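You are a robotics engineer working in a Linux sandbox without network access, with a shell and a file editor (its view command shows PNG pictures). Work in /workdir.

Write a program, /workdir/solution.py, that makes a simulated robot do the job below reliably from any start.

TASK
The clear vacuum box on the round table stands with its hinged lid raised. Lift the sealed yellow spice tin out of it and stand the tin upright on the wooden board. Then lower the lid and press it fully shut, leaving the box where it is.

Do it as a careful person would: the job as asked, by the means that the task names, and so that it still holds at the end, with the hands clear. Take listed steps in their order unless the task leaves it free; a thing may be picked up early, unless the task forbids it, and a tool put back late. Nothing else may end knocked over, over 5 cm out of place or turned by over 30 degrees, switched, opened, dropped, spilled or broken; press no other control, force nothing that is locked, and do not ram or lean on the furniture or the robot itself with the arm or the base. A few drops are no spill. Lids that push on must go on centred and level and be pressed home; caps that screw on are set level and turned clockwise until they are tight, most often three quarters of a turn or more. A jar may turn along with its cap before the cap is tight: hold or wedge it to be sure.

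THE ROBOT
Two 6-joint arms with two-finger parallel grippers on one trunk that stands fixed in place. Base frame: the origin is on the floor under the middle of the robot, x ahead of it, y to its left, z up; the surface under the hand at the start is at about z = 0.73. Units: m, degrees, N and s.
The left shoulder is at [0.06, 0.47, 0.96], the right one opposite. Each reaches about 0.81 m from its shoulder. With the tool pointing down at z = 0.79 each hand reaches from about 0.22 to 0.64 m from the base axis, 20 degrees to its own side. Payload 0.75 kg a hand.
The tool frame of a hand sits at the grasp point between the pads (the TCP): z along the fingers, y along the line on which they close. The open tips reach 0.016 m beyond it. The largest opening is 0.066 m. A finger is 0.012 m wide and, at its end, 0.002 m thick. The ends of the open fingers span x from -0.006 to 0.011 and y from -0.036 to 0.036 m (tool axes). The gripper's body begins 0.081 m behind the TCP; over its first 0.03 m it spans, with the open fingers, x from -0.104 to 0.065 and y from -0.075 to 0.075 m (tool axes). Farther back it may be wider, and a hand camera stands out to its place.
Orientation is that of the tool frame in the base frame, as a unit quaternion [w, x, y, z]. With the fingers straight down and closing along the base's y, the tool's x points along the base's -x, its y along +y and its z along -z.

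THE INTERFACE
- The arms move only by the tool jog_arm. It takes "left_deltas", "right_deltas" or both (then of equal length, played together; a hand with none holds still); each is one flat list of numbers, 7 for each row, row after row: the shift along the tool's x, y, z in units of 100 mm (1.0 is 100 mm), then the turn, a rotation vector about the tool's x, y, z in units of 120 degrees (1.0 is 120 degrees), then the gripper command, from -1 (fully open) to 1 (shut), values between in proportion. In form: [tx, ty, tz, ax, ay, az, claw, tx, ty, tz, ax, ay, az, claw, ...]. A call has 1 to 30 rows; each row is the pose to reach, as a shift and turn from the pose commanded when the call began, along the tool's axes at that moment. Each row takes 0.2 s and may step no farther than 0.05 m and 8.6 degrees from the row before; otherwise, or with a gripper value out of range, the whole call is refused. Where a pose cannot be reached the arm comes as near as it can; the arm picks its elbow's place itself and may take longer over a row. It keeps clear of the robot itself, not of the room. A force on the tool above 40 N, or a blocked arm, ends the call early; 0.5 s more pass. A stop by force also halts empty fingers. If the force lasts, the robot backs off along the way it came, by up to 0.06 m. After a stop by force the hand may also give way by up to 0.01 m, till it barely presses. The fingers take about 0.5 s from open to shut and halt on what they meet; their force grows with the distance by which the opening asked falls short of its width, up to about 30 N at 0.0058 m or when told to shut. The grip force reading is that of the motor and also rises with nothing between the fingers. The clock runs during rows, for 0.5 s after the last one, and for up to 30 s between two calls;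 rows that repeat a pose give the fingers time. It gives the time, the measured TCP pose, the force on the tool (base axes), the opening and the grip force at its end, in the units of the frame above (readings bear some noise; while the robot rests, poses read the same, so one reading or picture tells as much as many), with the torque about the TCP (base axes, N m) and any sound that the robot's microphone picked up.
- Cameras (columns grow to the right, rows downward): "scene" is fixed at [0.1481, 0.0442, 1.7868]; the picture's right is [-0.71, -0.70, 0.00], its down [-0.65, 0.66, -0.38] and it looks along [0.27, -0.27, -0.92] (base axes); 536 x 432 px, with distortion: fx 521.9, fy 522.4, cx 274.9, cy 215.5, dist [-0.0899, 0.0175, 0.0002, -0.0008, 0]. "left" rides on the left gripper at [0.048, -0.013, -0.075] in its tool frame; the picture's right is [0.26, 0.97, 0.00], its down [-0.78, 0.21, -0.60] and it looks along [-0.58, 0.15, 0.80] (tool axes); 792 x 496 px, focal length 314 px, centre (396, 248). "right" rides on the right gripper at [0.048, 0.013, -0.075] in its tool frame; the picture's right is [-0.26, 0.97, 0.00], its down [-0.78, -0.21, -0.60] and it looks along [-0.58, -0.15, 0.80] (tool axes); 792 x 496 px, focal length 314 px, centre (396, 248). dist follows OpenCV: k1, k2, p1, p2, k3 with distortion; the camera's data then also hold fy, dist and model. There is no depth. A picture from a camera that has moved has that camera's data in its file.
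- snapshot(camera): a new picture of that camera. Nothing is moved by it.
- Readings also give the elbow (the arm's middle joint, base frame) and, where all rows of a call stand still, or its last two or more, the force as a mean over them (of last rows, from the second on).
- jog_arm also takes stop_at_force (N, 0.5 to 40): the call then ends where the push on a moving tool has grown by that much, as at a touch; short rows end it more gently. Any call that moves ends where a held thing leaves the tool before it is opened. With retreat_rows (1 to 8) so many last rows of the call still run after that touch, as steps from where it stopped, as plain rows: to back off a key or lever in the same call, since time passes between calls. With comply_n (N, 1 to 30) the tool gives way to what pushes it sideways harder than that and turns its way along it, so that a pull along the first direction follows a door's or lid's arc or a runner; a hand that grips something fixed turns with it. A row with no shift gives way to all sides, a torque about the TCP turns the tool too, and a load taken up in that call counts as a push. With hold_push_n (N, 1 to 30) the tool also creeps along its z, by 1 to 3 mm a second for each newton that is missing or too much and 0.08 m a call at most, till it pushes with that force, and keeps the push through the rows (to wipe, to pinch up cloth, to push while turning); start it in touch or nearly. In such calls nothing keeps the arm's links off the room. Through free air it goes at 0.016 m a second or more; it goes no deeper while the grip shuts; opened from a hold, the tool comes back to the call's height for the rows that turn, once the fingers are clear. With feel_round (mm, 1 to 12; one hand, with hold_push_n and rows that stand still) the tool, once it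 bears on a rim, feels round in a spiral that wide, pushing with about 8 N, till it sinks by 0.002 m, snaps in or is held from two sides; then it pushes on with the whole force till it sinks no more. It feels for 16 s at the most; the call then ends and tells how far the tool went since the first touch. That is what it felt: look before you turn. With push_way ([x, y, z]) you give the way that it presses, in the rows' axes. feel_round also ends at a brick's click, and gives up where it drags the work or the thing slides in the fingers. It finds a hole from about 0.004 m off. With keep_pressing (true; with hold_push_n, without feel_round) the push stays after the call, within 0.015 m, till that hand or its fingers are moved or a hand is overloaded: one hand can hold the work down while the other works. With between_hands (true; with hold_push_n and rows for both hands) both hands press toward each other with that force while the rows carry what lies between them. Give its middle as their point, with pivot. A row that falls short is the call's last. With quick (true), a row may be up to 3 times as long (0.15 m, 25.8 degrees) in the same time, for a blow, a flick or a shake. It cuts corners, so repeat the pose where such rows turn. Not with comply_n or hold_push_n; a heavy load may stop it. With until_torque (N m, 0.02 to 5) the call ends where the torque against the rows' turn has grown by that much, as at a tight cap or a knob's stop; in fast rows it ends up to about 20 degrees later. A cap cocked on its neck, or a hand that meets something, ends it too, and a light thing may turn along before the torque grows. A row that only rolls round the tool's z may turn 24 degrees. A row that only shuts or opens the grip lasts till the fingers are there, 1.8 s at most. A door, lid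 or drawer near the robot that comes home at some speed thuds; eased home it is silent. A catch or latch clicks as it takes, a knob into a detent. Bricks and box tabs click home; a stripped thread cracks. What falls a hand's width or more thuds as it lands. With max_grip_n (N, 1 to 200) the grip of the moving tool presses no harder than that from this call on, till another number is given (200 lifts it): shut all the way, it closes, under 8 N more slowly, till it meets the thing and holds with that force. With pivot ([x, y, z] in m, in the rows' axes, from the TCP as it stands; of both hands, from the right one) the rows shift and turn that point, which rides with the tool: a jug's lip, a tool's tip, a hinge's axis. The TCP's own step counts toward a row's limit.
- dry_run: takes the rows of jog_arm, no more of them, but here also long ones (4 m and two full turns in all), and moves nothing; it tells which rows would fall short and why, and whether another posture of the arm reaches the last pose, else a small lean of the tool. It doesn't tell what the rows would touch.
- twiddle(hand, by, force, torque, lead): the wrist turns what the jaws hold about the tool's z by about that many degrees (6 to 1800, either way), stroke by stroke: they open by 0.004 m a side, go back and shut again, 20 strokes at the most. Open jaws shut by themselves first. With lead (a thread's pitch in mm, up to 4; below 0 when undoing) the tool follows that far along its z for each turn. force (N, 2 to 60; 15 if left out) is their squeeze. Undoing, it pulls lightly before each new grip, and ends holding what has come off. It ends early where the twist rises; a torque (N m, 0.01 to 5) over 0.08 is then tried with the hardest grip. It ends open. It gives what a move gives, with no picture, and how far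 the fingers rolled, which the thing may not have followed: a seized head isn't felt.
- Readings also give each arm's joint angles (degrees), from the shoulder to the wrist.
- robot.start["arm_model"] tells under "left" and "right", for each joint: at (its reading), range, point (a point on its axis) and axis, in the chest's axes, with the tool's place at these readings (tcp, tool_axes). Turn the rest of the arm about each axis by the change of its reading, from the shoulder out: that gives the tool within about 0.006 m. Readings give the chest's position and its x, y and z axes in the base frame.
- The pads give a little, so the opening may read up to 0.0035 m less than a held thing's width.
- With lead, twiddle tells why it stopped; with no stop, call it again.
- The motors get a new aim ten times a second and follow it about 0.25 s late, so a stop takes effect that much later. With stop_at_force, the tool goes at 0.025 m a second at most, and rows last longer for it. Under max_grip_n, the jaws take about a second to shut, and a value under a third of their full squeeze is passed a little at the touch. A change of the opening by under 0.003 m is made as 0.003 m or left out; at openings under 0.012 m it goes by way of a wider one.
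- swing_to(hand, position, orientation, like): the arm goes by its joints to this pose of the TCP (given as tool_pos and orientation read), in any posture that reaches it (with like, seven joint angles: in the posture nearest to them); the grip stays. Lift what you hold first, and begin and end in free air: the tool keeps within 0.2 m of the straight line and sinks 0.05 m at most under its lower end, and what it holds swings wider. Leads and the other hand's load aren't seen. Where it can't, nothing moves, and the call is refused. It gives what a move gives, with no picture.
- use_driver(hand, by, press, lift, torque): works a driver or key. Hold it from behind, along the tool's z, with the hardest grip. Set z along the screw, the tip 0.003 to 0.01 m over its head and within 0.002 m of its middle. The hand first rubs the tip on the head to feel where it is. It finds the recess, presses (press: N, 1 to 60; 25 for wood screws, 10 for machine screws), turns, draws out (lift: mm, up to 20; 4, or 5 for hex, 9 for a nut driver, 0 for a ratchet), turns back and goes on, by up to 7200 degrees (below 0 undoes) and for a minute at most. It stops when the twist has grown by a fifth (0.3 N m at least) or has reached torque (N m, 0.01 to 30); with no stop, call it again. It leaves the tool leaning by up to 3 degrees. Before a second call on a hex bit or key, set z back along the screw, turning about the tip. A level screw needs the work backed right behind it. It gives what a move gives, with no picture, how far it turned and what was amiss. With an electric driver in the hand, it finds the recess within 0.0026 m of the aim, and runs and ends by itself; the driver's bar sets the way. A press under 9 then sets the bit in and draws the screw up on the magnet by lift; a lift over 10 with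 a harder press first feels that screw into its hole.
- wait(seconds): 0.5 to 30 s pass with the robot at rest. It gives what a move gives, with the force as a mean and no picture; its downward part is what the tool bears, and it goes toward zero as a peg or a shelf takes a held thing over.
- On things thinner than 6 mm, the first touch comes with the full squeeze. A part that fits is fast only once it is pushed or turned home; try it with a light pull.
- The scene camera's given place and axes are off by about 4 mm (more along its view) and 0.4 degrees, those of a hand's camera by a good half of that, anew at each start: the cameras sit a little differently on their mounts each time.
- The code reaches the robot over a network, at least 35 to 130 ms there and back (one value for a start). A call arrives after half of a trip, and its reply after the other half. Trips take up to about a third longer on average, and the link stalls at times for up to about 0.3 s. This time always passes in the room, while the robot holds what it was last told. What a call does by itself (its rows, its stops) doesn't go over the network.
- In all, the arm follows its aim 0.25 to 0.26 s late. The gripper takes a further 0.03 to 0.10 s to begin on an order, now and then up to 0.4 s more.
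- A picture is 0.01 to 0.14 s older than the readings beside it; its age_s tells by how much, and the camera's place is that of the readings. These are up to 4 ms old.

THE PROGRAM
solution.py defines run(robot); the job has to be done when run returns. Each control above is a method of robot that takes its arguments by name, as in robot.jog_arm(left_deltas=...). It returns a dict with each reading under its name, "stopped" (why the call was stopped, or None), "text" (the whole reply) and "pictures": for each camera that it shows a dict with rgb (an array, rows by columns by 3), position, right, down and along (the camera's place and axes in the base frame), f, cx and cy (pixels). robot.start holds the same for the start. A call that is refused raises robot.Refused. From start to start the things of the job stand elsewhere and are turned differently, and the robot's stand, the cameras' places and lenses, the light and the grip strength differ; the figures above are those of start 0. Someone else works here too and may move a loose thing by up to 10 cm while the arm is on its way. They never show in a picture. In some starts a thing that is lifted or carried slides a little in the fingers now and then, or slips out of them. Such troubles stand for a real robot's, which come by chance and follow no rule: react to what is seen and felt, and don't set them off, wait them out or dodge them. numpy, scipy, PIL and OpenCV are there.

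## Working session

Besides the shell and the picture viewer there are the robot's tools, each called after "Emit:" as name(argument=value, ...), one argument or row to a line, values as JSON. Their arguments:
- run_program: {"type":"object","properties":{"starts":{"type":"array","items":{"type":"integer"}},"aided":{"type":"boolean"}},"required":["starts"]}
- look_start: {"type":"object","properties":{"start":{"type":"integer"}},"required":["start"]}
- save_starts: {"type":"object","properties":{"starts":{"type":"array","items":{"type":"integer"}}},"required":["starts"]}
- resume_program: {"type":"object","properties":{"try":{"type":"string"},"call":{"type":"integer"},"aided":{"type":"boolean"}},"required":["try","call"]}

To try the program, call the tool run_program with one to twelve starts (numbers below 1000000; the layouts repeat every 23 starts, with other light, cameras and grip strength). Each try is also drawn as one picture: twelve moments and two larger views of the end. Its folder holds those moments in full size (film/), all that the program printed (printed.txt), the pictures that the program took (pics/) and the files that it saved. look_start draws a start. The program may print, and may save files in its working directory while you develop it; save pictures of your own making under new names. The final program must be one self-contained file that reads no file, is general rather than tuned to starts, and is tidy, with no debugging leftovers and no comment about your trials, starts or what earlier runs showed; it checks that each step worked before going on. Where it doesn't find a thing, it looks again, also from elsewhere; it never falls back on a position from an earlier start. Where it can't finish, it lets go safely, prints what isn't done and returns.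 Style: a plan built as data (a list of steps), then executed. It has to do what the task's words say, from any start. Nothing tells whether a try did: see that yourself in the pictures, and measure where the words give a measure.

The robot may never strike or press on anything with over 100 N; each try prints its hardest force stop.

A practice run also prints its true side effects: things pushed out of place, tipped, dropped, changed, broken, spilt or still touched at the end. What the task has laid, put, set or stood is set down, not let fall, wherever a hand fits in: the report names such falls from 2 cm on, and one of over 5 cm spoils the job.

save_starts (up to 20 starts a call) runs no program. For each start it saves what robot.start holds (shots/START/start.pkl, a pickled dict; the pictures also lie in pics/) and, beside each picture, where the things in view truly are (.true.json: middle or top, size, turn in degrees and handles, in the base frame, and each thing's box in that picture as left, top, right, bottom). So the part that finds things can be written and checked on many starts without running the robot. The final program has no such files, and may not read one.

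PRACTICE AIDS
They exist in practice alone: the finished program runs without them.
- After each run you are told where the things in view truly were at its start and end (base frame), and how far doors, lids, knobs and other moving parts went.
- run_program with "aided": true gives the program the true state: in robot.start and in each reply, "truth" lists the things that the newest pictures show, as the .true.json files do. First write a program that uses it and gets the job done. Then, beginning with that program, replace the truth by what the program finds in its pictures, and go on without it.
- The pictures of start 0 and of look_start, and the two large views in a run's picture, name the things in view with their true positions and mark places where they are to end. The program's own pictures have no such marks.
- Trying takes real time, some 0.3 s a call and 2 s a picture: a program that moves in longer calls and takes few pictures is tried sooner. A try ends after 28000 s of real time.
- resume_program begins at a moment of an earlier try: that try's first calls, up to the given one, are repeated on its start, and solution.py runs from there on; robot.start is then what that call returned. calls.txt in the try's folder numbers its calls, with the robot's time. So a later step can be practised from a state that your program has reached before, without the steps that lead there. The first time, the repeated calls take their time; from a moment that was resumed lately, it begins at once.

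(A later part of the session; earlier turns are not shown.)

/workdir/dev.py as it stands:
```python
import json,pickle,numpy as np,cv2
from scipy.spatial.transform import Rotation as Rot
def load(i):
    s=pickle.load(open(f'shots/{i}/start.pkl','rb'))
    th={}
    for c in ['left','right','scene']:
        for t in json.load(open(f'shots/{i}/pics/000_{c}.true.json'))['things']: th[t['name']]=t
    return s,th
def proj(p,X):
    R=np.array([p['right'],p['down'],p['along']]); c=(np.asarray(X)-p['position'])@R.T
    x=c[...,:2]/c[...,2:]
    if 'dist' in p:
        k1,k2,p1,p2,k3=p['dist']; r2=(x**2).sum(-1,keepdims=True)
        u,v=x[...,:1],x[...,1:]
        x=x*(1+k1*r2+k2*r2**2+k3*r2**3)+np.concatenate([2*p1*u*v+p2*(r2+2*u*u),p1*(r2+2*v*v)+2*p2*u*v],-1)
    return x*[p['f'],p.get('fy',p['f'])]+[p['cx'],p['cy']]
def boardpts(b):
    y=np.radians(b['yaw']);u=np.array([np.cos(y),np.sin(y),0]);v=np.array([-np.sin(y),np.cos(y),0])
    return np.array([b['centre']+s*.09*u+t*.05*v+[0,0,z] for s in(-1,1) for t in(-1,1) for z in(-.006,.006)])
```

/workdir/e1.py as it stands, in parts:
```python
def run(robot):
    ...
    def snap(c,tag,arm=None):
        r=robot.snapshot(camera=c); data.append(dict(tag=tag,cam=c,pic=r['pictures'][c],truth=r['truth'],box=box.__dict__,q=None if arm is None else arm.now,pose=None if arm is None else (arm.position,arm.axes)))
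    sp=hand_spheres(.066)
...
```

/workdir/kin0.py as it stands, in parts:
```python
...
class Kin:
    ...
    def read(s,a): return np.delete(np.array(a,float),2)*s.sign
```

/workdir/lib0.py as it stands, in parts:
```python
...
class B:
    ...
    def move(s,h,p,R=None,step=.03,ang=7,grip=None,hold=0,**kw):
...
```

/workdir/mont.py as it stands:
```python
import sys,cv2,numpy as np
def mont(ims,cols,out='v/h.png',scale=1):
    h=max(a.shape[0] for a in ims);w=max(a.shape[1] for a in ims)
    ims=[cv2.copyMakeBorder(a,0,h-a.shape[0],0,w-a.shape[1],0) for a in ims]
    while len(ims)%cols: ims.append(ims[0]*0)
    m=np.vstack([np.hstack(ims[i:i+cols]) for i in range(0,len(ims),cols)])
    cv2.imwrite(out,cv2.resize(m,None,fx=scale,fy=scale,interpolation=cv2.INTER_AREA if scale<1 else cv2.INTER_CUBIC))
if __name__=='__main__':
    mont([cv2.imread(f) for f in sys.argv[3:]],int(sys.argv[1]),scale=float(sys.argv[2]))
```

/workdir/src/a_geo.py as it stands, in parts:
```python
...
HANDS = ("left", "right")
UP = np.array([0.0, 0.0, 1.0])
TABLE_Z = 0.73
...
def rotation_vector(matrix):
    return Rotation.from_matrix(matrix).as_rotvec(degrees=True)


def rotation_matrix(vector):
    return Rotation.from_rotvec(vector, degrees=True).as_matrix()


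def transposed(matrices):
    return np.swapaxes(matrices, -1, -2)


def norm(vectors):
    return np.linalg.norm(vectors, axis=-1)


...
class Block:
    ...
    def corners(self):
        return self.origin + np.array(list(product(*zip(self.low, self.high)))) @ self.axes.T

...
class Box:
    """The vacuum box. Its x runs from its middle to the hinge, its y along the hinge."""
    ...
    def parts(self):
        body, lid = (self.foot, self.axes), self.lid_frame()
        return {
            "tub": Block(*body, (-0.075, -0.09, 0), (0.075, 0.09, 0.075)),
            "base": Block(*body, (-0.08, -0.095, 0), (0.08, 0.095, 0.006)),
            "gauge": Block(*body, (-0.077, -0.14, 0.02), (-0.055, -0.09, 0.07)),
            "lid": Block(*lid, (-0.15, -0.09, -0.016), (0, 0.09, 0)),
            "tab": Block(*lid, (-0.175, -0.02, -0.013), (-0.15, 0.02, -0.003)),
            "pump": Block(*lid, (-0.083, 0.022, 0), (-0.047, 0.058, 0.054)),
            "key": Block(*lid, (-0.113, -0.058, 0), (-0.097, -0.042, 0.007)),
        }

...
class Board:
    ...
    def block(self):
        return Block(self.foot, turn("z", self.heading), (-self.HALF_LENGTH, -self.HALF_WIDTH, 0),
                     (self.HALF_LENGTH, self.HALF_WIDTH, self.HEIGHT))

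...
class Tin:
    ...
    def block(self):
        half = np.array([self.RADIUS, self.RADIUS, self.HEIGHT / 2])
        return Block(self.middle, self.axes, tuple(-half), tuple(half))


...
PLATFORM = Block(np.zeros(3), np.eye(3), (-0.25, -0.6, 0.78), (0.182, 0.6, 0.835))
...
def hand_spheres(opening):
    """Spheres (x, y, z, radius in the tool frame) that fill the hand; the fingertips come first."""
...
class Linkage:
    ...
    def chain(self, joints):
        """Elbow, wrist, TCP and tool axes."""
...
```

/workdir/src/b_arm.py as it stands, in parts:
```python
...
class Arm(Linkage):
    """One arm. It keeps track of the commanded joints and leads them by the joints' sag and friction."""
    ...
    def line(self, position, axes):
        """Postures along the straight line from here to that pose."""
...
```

View /workdir/v/h.png

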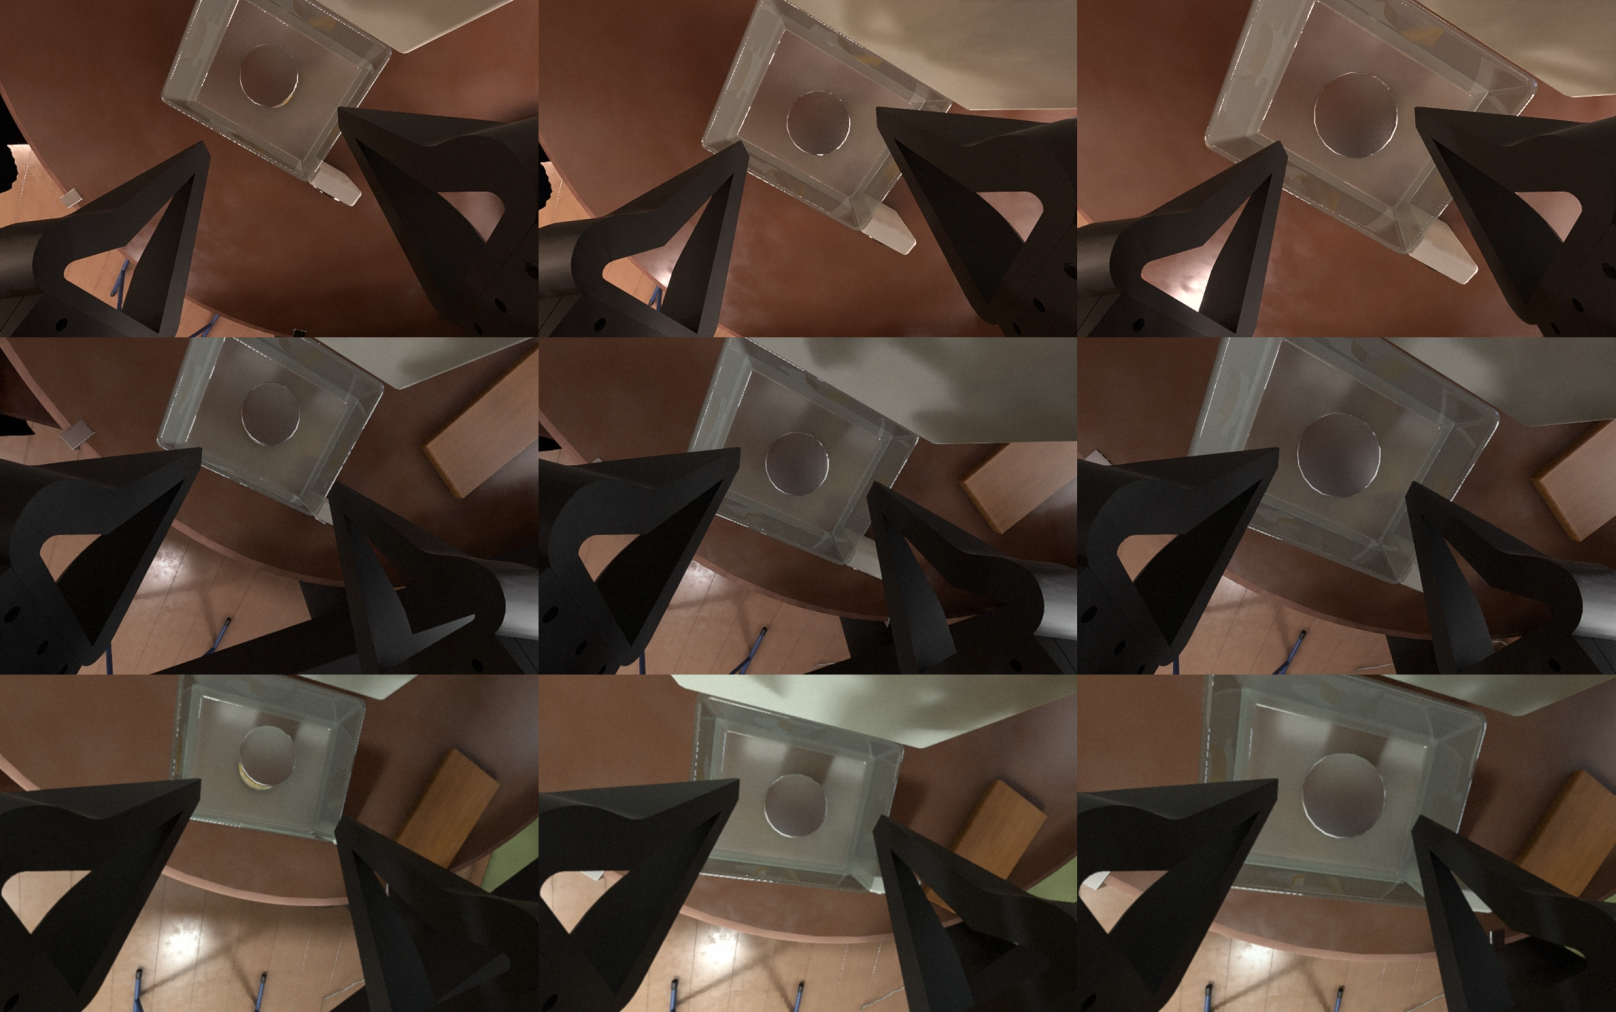

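```bash
cd /workdir; cat > t6.py <<'E'
from dev import *
from mont import mont
ims=[]
for i in (1,6,15,20):
    s,th=load(i); p=s['pictures']['scene']; L=cv2.GaussianBlur(np.log(p['rgb']+8.).astype('float32'),(0,0),1)
    ims.append(np.clip((L[...,1]-L[...,0]+.7)*300,0,255).astype('uint8'))
for i in (1,6,15,20):
    s,th=load(i); p=s['pictures']['scene']; L=cv2.GaussianBlur(np.log(p['rgb']+8.).astype('float32'),(0,0),1)
    ims.append(np.clip((L[...,1]-L[...,2]+.1)*280,0,255).astype('uint8'))
mont(ims,4,scale=.72)
A=[]
for i in range(40):
    s,th=load(i); A+= [s['pictures']['left']['rgb'],s['pictures']['right']['rgb'][:,::-1]]
M=np.mean([a.max(2)/np.median(a.max(2)) for a in A],0)
M=cv2.cvtColor(np.clip(M*130,0,255).astype('uint8'),cv2.COLOR_GRAY2BGR)
for x in range(0,792,50): cv2.line(M,(x,0),(x,8),(0,255,0)); cv2.putText(M,str(x),(x,20),0,.35,(0,0,255))
for y in range(0,496,50): cv2.line(M,(390,y),(400,y),(0,255,0)); cv2.putText(M,str(y),(402,y),0,.35,(0,0,255))
cv2.imwrite('v/z.png',M)
E
python3 t6.py
```

```text
(no output)
```

View /workdir/v/h.png

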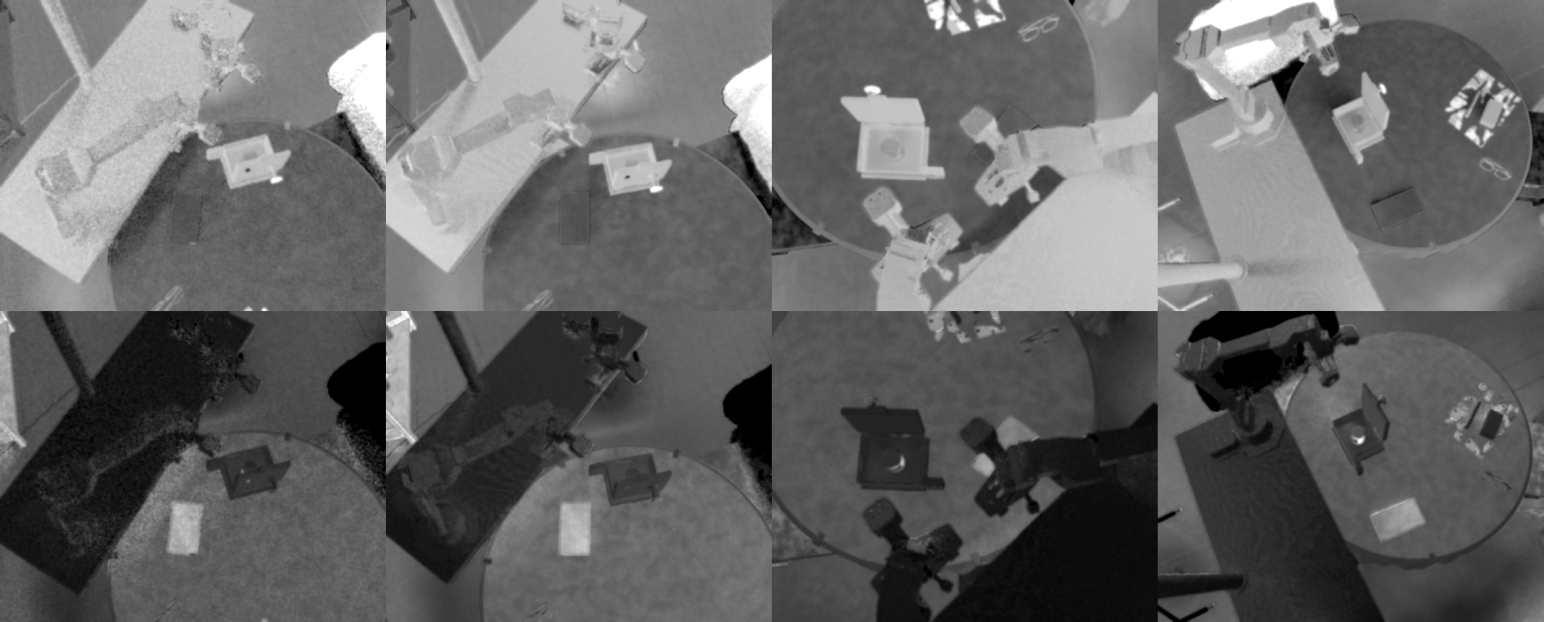

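View /workdir/v/z.png

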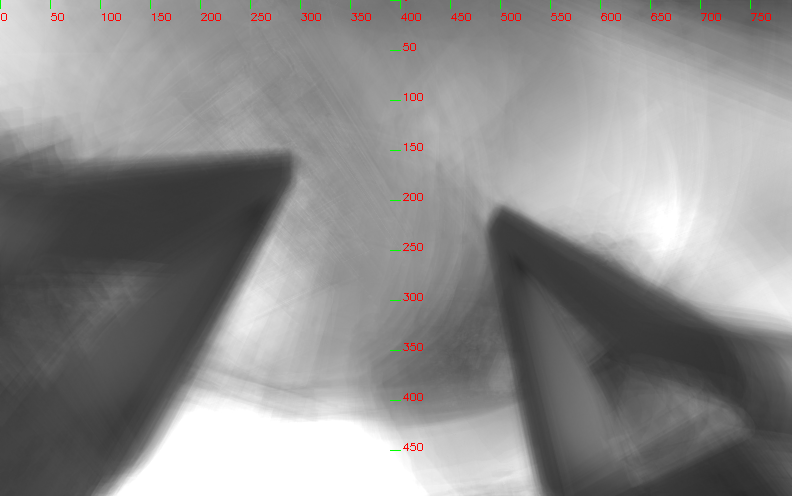

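```bash
cd /workdir; cat > src/c_see.py <<'E'


# ---------------------------------------------------------------- seeing

# Weights on the logarithms of red, green and blue. Colour ratios do not depend on the light.
PALE, WARM, DARK = (-1, 1, 0), (0, 1, -1), (-0.5, -0.3, 0)
NUDGE = 0.001   # a second point this far along an edge gives the edge's direction


class View:
    """A picture and its camera. Outlines are arrays of (point, point just beyond) pairs."""

    def __init__(self, picture):
        self.position = np.array(picture["position"])
        self.axes = np.array([picture["right"], picture["down"], picture["along"]]).T
        self.focal = np.array([picture["f"], picture.get("fy", picture["f"])])
        self.centre = np.array([picture["cx"], picture["cy"]])
        self.distortion = np.array(picture.get("dist", np.zeros(5)), float)
        self.log = np.log(picture["rgb"].astype(np.float32) + 8)
        self.open = np.ones(self.log.shape[:2], np.float32)

    def project(self, points):
        local = (points - self.position) @ self.axes
        depth = np.maximum(local[..., 2], 0.005)
        x, y = local[..., 0] / depth, local[..., 1] / depth
        k1, k2, p1, p2, k3 = self.distortion
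        r2 = np.minimum(x * x + y * y, 2)
        gain = 1 + r2 * (k1 + r2 * (k2 + r2 * k3))
        return np.stack([x * gain + 2 * p1 * x * y + p2 * (r2 + 2 * x * x),
                         y * gain + 2 * p2 * x * y + p1 * (r2 + 2 * y * y)], -1) * self.focal + self.centre

    def plan(self, image, height, cell=0.005):
        """The image laid out on a level plane around the robot, and the points of that plane."""
        x, y = np.meshgrid(np.arange(0.1, 0.95, cell), np.arange(-0.7, 0.7, cell))
        points = np.stack([x, y, np.full_like(x, height)], -1)
        return self.sample(image, self.project(points)), points

    def pixels(self, point, length):
        """How many pixels that length covers at the point."""
        return length * self.focal[0] / max((point - self.position) @ self.axes[:, 2], 0.02)

    @staticmethod
    def sample(image, pixels):
        flat = pixels.reshape(-1, pixels.shape[-2], 2).astype(np.float32)
        values = cv2.remap(image, flat, None, cv2.INTER_LINEAR)
        return values.reshape(pixels.shape[:-1] + image.shape[2:])

    def cover(self, points, margin):
        """Mark what lies behind the hull of these points as hidden."""
        hull = cv2.convexHull(self.project(points).round().astype(np.int32))
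        cv2.fillConvexPoly(self.open, hull, 0)
        cv2.polylines(self.open, [hull], True, 0, 2 * margin + 1)

    def shade(self, weights, blur):
        image = self.log if weights is None else self.log @ np.float32(weights)
        return cv2.GaussianBlur(image, (0, 0), blur)

    def trace(self, outline):
        """An outline's pixels and its unit normals there, pointing inwards."""
        pixels = self.project(outline)
        along = pixels[..., 1, :] - pixels[..., 0, :]
        along /= norm(along)[..., None] + 1e-9
        return pixels[..., 0, :], np.stack([along[..., 1], -along[..., 0]], -1)

    def rate(self, outlines, weights, blur, contrast):
        """How well each outline follows edges in the picture, up to 1.

        With colour weights, that shade must be higher inside; with None, any edge counts.
        """
        image = self.shade(weights, blur)
        dx, dy = (cv2.Sobel(image, cv2.CV_32F, *order) * (2.5 * blur / 8) for order in ((1, 0), (0, 1)))
        pixels, normals = self.trace(outlines)
        if weights is None:
            field = cv2.GaussianBlur(np.dstack([(dx * dx - dy * dy).mean(2), 2 * (dx * dy).mean(2)]), (0, 0), blur)
            field /= norm(field)[..., None] + contrast ** 2
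            normals = np.stack([normals[..., 0] ** 2 - normals[..., 1] ** 2, 2 * normals.prod(-1)], -1)
        else:
            field = np.dstack([dx, dy])
            field /= np.hypot(norm(field), contrast)[..., None]
        seen = self.sample(self.open, pixels)
        match = (self.sample(field, pixels) * normals).sum(-1)
        if weights is not None:
            match = match ** 3
        return (match * seen).sum(-1) / np.maximum(seen.sum(-1), 0.5 * seen.shape[-1])

    def fit(self, outline, weights, pivot, doubt, spans):
        """The rigid motion about the pivot that lays the outline on the nearest edges.

        `doubt` gives the expected size of the three turns and three shifts; 0 holds one fixed.
        """
        def motion(x):
            x = x * doubt
            return Motion(pivot, rotation_matrix(x[:3]), x[3:])

        x = np.zeros(6)
        for span in spans:
            image = self.shade(weights, max(0.8, span / 6))
            pixels, normals = self.trace(motion(x).point(outline))
            offsets = np.linspace(-span, span, 41)
            probes = pixels[:, None] + offsets[:, None] * normals[:, None]
            rise = np.gradient(self.sample(image, probes), axis=1)
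            rise = norm(rise) if weights is None else np.maximum(rise, 0)
            rise = rise * (1 - 0.5 * (offsets / span) ** 2)
            peak = rise.argmax(1)
            strength = rise.max(1) * (self.sample(self.open, probes).min(1) > 0.99) * (peak % 40 > 0)
            if np.count_nonzero(strength) < 12:
                break
            trust = np.sqrt(np.minimum(strength / np.median(strength[strength > 0]), 1))
            edges = probes[np.arange(len(peak)), peak]

            def misses(x):
                miss = ((self.project(motion(x).point(outline[:, 0])) - edges) * normals).sum(-1)
                return np.r_[trust * np.arcsinh(miss / (0.2 * span)) * 0.7, x]

            x = least_squares(misses, x, loss="soft_l1", max_nfev=12).x
        return motion(x)


@dataclass
class Motion:
    """A turn about a pivot, then a shift."""
    pivot: np.ndarray
    axes: np.ndarray
    shift: np.ndarray

    def point(self, points):
        return (points - self.pivot) @ self.axes.T + self.pivot + self.shift

    def inverse(self):
        return Motion(self.pivot + self.shift, self.axes.T, -self.shift)


def edge(first, second, spacing):
    """Outline of a straight edge."""
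    length = norm(second - first)
    count = max(int(length / spacing), 1)
    points = first + ((np.arange(count) + 0.5) / count)[:, None] * (second - first)
    return np.stack([points, points + (second - first) * NUDGE / length], 1)


def silhouette(view, blocks, spacing, rounding=0.002):
    """Outline of the blocks taken together, as the camera sees them."""
    cores = [replace(b, low=np.add(b.low, rounding), high=np.subtract(b.high, rounding)).corners() for b in blocks]
    rings = [core[cv2.convexHull(view.project(core).astype(np.float32), clockwise=True, returnPoints=False)[:, 0]]
             for core in cores]
    pieces = []
    for ring in rings:
        outline = np.concatenate([edge(a, b, spacing) for a, b in zip(ring, np.roll(ring, -1, 0))])
        outward = np.cross(outline[:, 0] - view.position, outline[:, 1] - outline[:, 0])
        outline += (rounding * outward / norm(outward)[:, None])[:, None]
        free = (outline[:, 0] - view.position) @ view.axes[:, 2] > 0.04
        for other in rings:
            if other is not ring:
                polygon = view.project(other).astype(np.float32)
                near = -view.pixels(outline[0, 0], 2 * rounding)
                free &= [cv2.pointPolygonTest(polygon, pixel, True) < near for pixel in view.project(outline[:, 0])]
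        pieces.append(outline[free])
    return np.concatenate(pieces)


def box_outline(view, box, spacing):
    return silhouette(view, [part for name, part in box.parts().items() if name not in ("pump", "key")], spacing)


def board_outline(view, board, spacing):
    return silhouette(view, [board.block()], spacing, rounding=0.001)


def shifts(reach, step):
    """Level shifts on a grid."""
    ticks = np.arange(-reach, reach + step / 2, step)
    return np.array([(x, y, 0) for x in ticks for y in ticks])


def blobs(view, image, height, size, count):
    """Points on a level plane where the image has its strongest patches of about that size."""
    flat, points = view.plan(image * view.open, height)
    sigma = size / 0.005 / 3
    response = cv2.GaussianBlur(flat, (0, 0), sigma) - 0.7 * cv2.GaussianBlur(flat, (0, 0), 2.5 * sigma)
    peaks = (response == cv2.dilate(response, np.ones((int(2 * sigma) + 1,) * 2))) & (response > 0.02)
    return points[peaks][np.argsort(-response[peaks])[:count]]


def locate(view, guesses, outline_of, weights, reach):
    """Lay the best of the guessed things, shifted within the reach, on the picture; also its rating."""
    grid = shifts(reach, 0.012)
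    blur = view.pixels(guesses[0].foot, 0.006)
    best = []
    for guess in guesses:
        ratings = view.rate(outline_of(view, guess, 0.02) + grid[:, None, None], weights, blur, 0.08)
        best.append((ratings.max(), replace(guess, foot=guess.foot + grid[ratings.argmax()])))
    fitted = []
    for _, thing in sorted(best, key=lambda pair: -pair[0])[:5]:
        for span in (0.02, 0.008):
            span = view.pixels(thing.foot, span)
            motion = view.fit(outline_of(view, thing, 0.008), weights, thing.foot, (0, 0, 10, 0.02, 0.02, 0),
                              (span, 0.7 * span))
            thing = replace(thing, foot=motion.point(thing.foot), heading=thing.heading + rotation_vector(motion.axes)[2])
        fitted.append((view.rate(outline_of(view, thing, 0.008), weights, blur / 2, 0.08), thing))
    return max(fitted, key=lambda pair: pair[0])


def above_cloth(view, weights):
    """By how much each pixel's shade exceeds that of the table cloth."""
    image = view.shade(weights, 1.5)
    flat, points = view.plan(np.dstack([image, view.open]), TABLE_Z)
    near = (flat[..., 1] > 0.99) & (norm(points[..., :2] - [0.5, -0.1]) < 0.3)
    return image - np.median(flat[near, 0])


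def find_box(view):
    lit = above_cloth(view, DARK) < 0.1
    pale = np.clip(above_cloth(view, PALE) / 0.3, 0, 1) * lit
    guesses = [Box(spot * [1, 1, 0] + TABLE_Z * UP, heading)
               for spot in blobs(view, pale, TABLE_Z + 0.08, 0.18, 3) for heading in range(-180, 180, 12)]
    return locate(view, guesses, box_outline, PALE, 0.072) if guesses else (0, None)


def find_board(view):
    warm = np.clip(above_cloth(view, WARM) / 0.25, 0, 1)
    guesses = [Board(spot, heading) for spot in blobs(view, warm, TABLE_Z, 0.12, 4) for heading in range(0, 180, 12)]
    return locate(view, guesses, board_outline, WARM, 0.06) if guesses else (0, None)


def cover_robot(view, arms):
    """Hide the arms and the platform in a view of the scene camera."""
    view.cover(PLATFORM.corners(), 3)
    cube = np.array(list(product((-1, 1), repeat=3))) * 0.85
    for arm in arms:
        elbow, wrist, position, axes = arm.chain(arm.now)
        for ends in ((arm.shoulder, elbow), (elbow, wrist), (wrist, position - 0.1 * axes[:, 2])):
            view.cover((np.array(ends)[:, None] + 0.04 * cube).reshape(-1, 3), 2)
        for *centre, radius in hand_spheres(arm.opening):
            view.cover(position + axes @ centre + (radius + 0.012) * cube, 2)
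E
cat > env.py <<'E'
import os
for f in ('a_geo','b_arm','c_see','d_plan'): exec(open(f'/workdir/src/{f}.py').read())
import pickle,json,time,glob,sys
from mont import mont
from dev import load
np.set_printoptions(precision=4,suppress=True,linewidth=170)
class FakeRobot:
    def __init__(s,start): s.start=start
def truth(th):
    l=th['vacuum box lid']; a=np.array(l['axis']); a/=norm(a); b=np.cross(a,UP); bd=th['cheese board']
    return Box(np.r_[(np.array(l['pivot'])-.075*b)[:2],.73],np.degrees(np.arctan2(b[1],b[0]))),Board(np.r_[bd['centre'][:2],.73],bd['yaw'])
def draw(pic,view,outs,sc=1,crop=None):
    im=(255*(pic['rgb'][...,::-1]/255.)**.7).astype('uint8'); im=cv2.resize(im,None,fx=sc,fy=sc,interpolation=cv2.INTER_CUBIC)
    m=cv2.resize(view.open,None,fx=sc,fy=sc)<.5; im[m]=im[m]*[1,.8,.8]+[30*0,0,0]
    for o,col in zip(outs,[(0,255,0),(0,0,255),(255,255,0),(255,0,255)]):
        px,n=view.trace(o)
        for p,d in zip(px,n):
            if np.abs(p).max()<3000:
                q=((p+.5)*sc-.5); cv2.line(im,tuple((q*16).astype(int)),tuple(((q-d*3)*16).astype(int)),col,1,cv2.LINE_AA,4)
    if crop is not None:
        c=view.project(crop[0])*sc; im=cv2.getRectSubPix(im,(crop[1],crop[1]),(float(c[0]),float(c[1])))
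    return im
E
cat > t7.py <<'E'
exec(open('env.py').read())
ims=[]
for i in range(int(sys.argv[1]),int(sys.argv[2])):
    s,th=load(i); B,D=truth(th); p=s['pictures']['scene']; v=View(p); t=time.time()
    cover_robot(v,[Arm(FakeRobot(s),h) for h in HANDS])
    r,b=find_box(v); r2,d=find_board(v)
    print(i,f'box {r:.2f}',np.round((b.foot-B.foot)[:2]*1000),f'{(b.heading-B.heading+180)%360-180:.1f}',f'| board {r2:.2f}',np.round((d.foot-D.foot)[:2]*1000),f'{(d.heading-D.heading+90)%180-90:.1f}  {time.time()-t:.1f}s')
    ims.append(draw(p,v,[box_outline(v,b,.008),board_outline(v,d,.008)],2.5,(B.foot+.08*UP,530)))
mont(ims[:6],3)
E
python3 t7.py 0 12
```

```text
0 box 0.64 [-1. -2.] -0.3 | board 0.55 [-1.  0.] 0.9  2.9s
1 box 0.52 [-4.  1.] -1.5 | board 0.50 [ 3. -2.] -0.0  2.3s
2 box 0.66 [-6. -3.] 0.5 | board 0.36 [-63. -23.] -0.1  2.2s
3 box 0.64 [-1. -2.] 0.2 | board 0.24 [ 3. -0.] 0.4  2.1s
4 box 0.68 [ 3. -2.] -0.0 | board 0.33 [ 7. -5.] -0.7  2.3s
5 box 0.72 [3. 3.] 0.1 | board 0.29 [-6.  5.] 0.4  2.1s
6 box 0.44 [-4.  1.] -2.0 | board 0.54 [3. 1.] -0.2  2.2s
7 box 0.57 [13. -9.] 0.2 | board 0.47 [ 8. -6.] -0.6  2.2s
8 box 0.60 [9. 7.] -0.2 | board 0.44 [ 5. -0.] 0.1  2.3s
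9 box 0.57 [-4. -5.] 1.3 | board 0.57 [-5. -5.] 1.7  2.2s
10 box 0.56 [-14.  -5.] 0.3 | board 0.34 [-6. 55.] -87.7  2.1s
11 box 0.66 [ -6. -10.] 2.0 | board 0.49 [ -6. -10.] 0.7  2.3s
```

View /workdir/v/h.png

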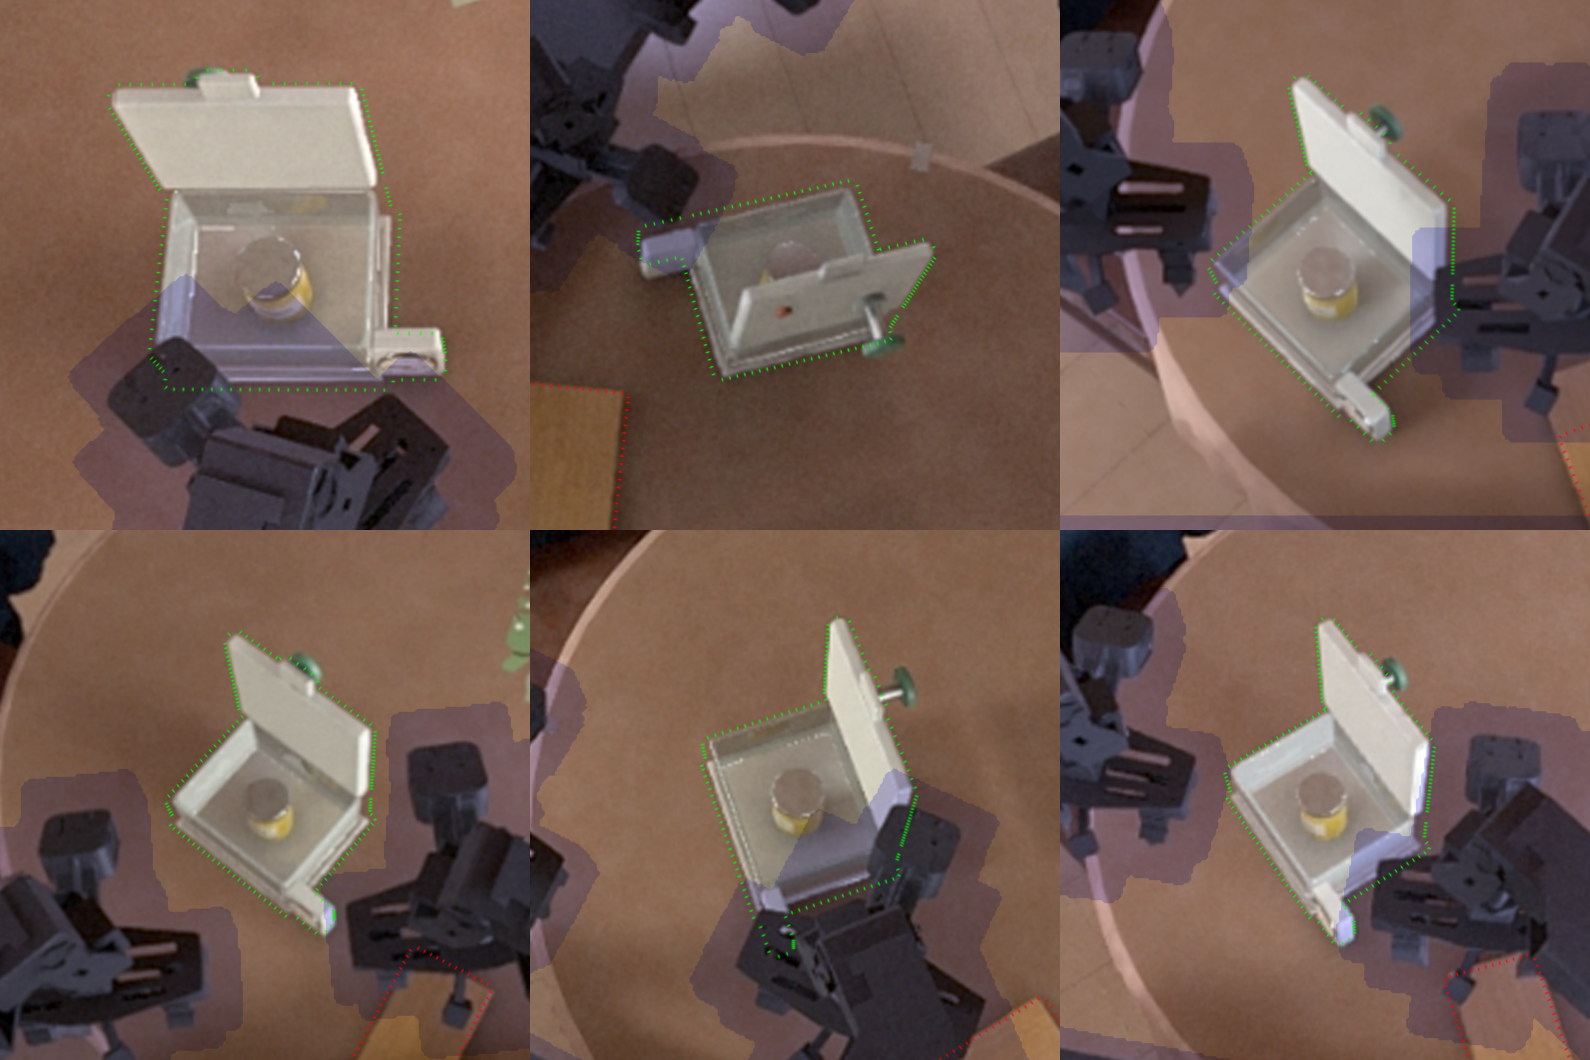

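```bash
cd /workdir; python3 t7.py 12 40
```

```text
12 box 0.64 [ 7. -4.] 0.4 | board 0.38 [-5. -2.] -0.7  2.8s
13 box 0.63 [7. 1.] 2.0 | board 0.61 [13. -0.] 0.3  2.2s
14 box 0.66 [-7. -7.] 0.8 | board 0.35 [346. 628.] -24.5  2.3s
15 box 0.53 [13.  4.] -0.5 | board 0.25 [ 479. -142.] 61.8  2.3s
16 box 0.55 [ 2. -1.] -0.1 | board 0.52 [-1. -7.] 1.7  2.3s
17 box 0.27 [ 166. -429.] -159.7 | board 0.25 [ 408. -108.] 39.1  2.3s
18 box 0.66 [7. 0.] 0.2 | board 0.41 [7. 3.] 4.2  2.3s
19 box 0.60 [-6.  3.] 1.1 | board 0.39 [3. 6.] 0.4  2.1s
20 box 0.51 [6. 9.] 0.4 | board 0.52 [ 3. 10.] 0.3  2.3s
21 box 0.70 [ 4. -5.] 0.3 | board 0.35 [ 4. -8.] 0.4  2.3s
22 box 0.58 [5. 5.] 0.6 | board 0.58 [ 8. 12.] -0.0  2.1s
23 box 0.61 [ 3. -1.] -1.2 | board 0.43 [-1. -2.] 0.8  2.3s
24 box 0.80 [-7. -5.] 1.1 | board 0.33 [-61.  21.] 89.9  2.3s
25 box 0.68 [4. 2.] -0.9 | board 0.34 [ 524. -194.] -35.2  2.3s
26 box 0.58 [1. 4.] 0.1 | board 0.48 [12.  1.] -2.7  2.3s
27 box 0.61 [8. 4.] -0.4 | board 0.39 [3. 1.] -0.4  2.2s
28 box 0.61 [16. -6.] -1.8 | board 0.55 [ 7. -5.] -0.2  2.3s
29 box 0.55 [ 6. -1.] -1.7 | board 0.46 [ 9. -5.] -0.6  2.3s
30 box 0.64 [ -3. -10.] 1.0 | board 0.57 [-5. -7.] -0.1  2.3s
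31 box 0.69 [ 2. -0.] 0.0 | board 0.58 [-5.  1.] -0.8  2.3s
32 box 0.60 [-3. -1.] 0.6 | board 0.58 [-3. -5.] -0.6  2.3s
33 box 0.55 [ 1. -1.] -0.0 | board 0.49 [-2.  4.] 1.2  2.2s
34 box 0.69 [-1. -5.] 0.2 | board 0.32 [445. 505.] -87.3  2.2s
35 box 0.34 [ 69. -97.] 175.0 | board 0.53 [421. 509.] 26.2  2.4s
36 box 0.71 [-3. -5.] -1.9 | board 0.41 [ -8. -12.] 4.6  2.2s
37 box 0.76 [-3. -2.] 0.3 | board 0.29 [ 566. -363.] -31.3  2.2s
38 box 0.65 [ -3. -10.] 1.2 | board 0.57 [-1. -1.] 0.2  2.2s
39 box 0.69 [-1. -5.] 0.7 | board 0.43 [-7. -4.] 0.3  2.2s
```

```bash
cd /workdir; cat >> src/c_see.py <<'E'


def finger_outline(arm):
    """The edges that the hand's camera sees at the tips of the open fingers, in the tool frame."""
    mirror = np.array([1, -arm.side, 1])
    chains = np.array(FINGER_EDGES) * mirror
    outline = np.concatenate([edge(a, b, 0.0012) for chain in chains for a, b in zip(chain, chain[1:])])
    return outline if arm.side < 0 else outline[:, ::-1]


def hand_view(picture, arm):
    """A hand camera's view with the fingers hidden."""
    view = View(picture)
    gap = arm.opening / 2
    for side in (1, -1):
        finger = [(x, side * (gap + y), z) for x, y, z in FINGER_HULL]
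        view.cover(arm.position + np.array(finger) @ arm.axes.T, 10)
    return view


def register(view, outline_of, thing, weights, pivot):
    """The motion that takes a thing from where it is believed to be to where a hand camera shows it."""
    swings = np.array(list(product(np.arange(-9, 9.1), np.arange(-9, 9.1), (-6, -3, 0, 3, 6)))) @ view.axes.T
    turns = rotation_matrix(swings)
    outline = outline_of(view, thing, 0.006)
    ratings = view.rate((outline - view.position) @ transposed(turns)[:, None] + view.position, weights, 4, 0.08)
    swing = Motion(view.position, turns[ratings.argmax()], np.zeros(3))
    rough = Motion(pivot, swing.axes, swing.point(pivot) - pivot)
    view.move(rough.inverse())
    total = rough.inverse()
    for spans in ((20, 14, 10), (7, 4)):
        fine = view.fit(outline_of(view, thing, 0.003), weights, pivot, (3, 3, 3, 0.015, 0.015, 0.015), spans).inverse()
        view.move(fine)
        total = total.then(fine)
    return view.rate(outline_of(view, thing, 0.003), weights, 2, 0.08), total
E
python3 - <<'E'
s=open('/workdir/src/c_see.py').read()
s=s.replace('''    def plan(self, image''','''    def move(self, motion):
        self.position, self.axes = motion.point(self.position), motion.axes @ self.axes

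    def plan(self, image''')
s=s.replace('''        return Motion(self.pivot + self.shift, self.axes.T, -self.shift)
''','''        return Motion(self.pivot + self.shift, self.axes.T, -self.shift)

    def then(self, other):
        return Motion(self.pivot, other.axes @ self.axes, other.point(self.point(self.pivot)) - self.pivot)
''')
s=s.replace('''NUDGE =''','''FINGER_HULL = [(0.008, 0, 0.016), (-0.006, 0, 0.016), (0.028, 0.004, -0.045), (0.028, 0.028, -0.045),
               (-0.028, 0.004, -0.045), (-0.028, 0.028, -0.045), (-0.02, 0.005, -0.075), (0.015, 0.03, -0.065)]
NUDGE =''')
open('/workdir/src/c_see.py','w').write(s)
s=open('/workdir/src/a_geo.py').read()
s=s.replace("(-0.08, -0.095, 0), (0.08, 0.095, 0.006)","(-0.075, -0.09, 0), (0.075, 0.09, 0.006)")
open('/workdir/src/a_geo.py','w').write(s)
E
cat >> env.py <<'E'
class FakeArm:
    def __init__(s,hand,pose,opening=.066): s.hand=hand; s.side=-1 if hand=='left' else 1; s.position,s.axes=pose; s.opening=opening
def pic_of(path):
    p=json.load(open(path+'.json')); p['rgb']=cv2.imread(path+'.png')[...,::-1].copy(); return p
def arm_of(p,hand):
    sd=1 if hand=='right' else -1
    C=np.array([[-.26*sd,.97,0],[-.78,-.21*sd,-.6],[-.58,-.15*sd,.8]]).T
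    u,_,vt=np.linalg.svd(np.array([p['right'],p['down'],p['along']]).T@C.T); R=u@vt
    return FakeArm(hand,(np.array(p['position'])-R@[.048,.013*sd,-.075],R))
E
cat > t8.py <<'E'
exec(open('env.py').read())
ims=[]
items=[(pic_of(f'runs/005_start8/pics/{n}_left'),'left',replace(truth(load(8)[1])[0],lid_angle=la)) for n,la in (('002',90),('052',0))]
for r,tag in [('007_start0','look'),('007_start13','hover')]:
    d=[d for d in pickle.load(open(f'runs/{r}/data.pkl','rb')) if d['tag']==tag and d['cam']!='scene'][0]
    items.append((d['pic'],d['cam'],Box(**d['box'])))
for p,h,B in items:
    a=arm_of(p,h); v=hand_view(p,a); t=time.time()
    r,m=register(v,box_outline,B,PALE,a.position)
    print(f'{r:.2f}',rotation_vector(m.axes),(m.point(a.position)-a.position)*1000,time.time()-t)
    ims.append(draw(p,v,[box_outline(v,B,.004)]))
mont(ims,2)
E
python3 t8.py
```

```text
0.56 [-2.1461  0.4599  1.1527] [-15.9202  -0.3614   8.8514] 0.2514503002166748
0.26 [0.5579 4.488  3.4655] [ 2.9781 -6.7128  5.188 ] 0.16527175903320312
0.73 [-0.475  -3.0494 -2.7394] [-2.616   8.9686  1.2499] 0.15862369537353516
0.52 [-8.1511  0.5022  5.9094] [-3.064   7.121   2.3988] 0.16275548934936523
```

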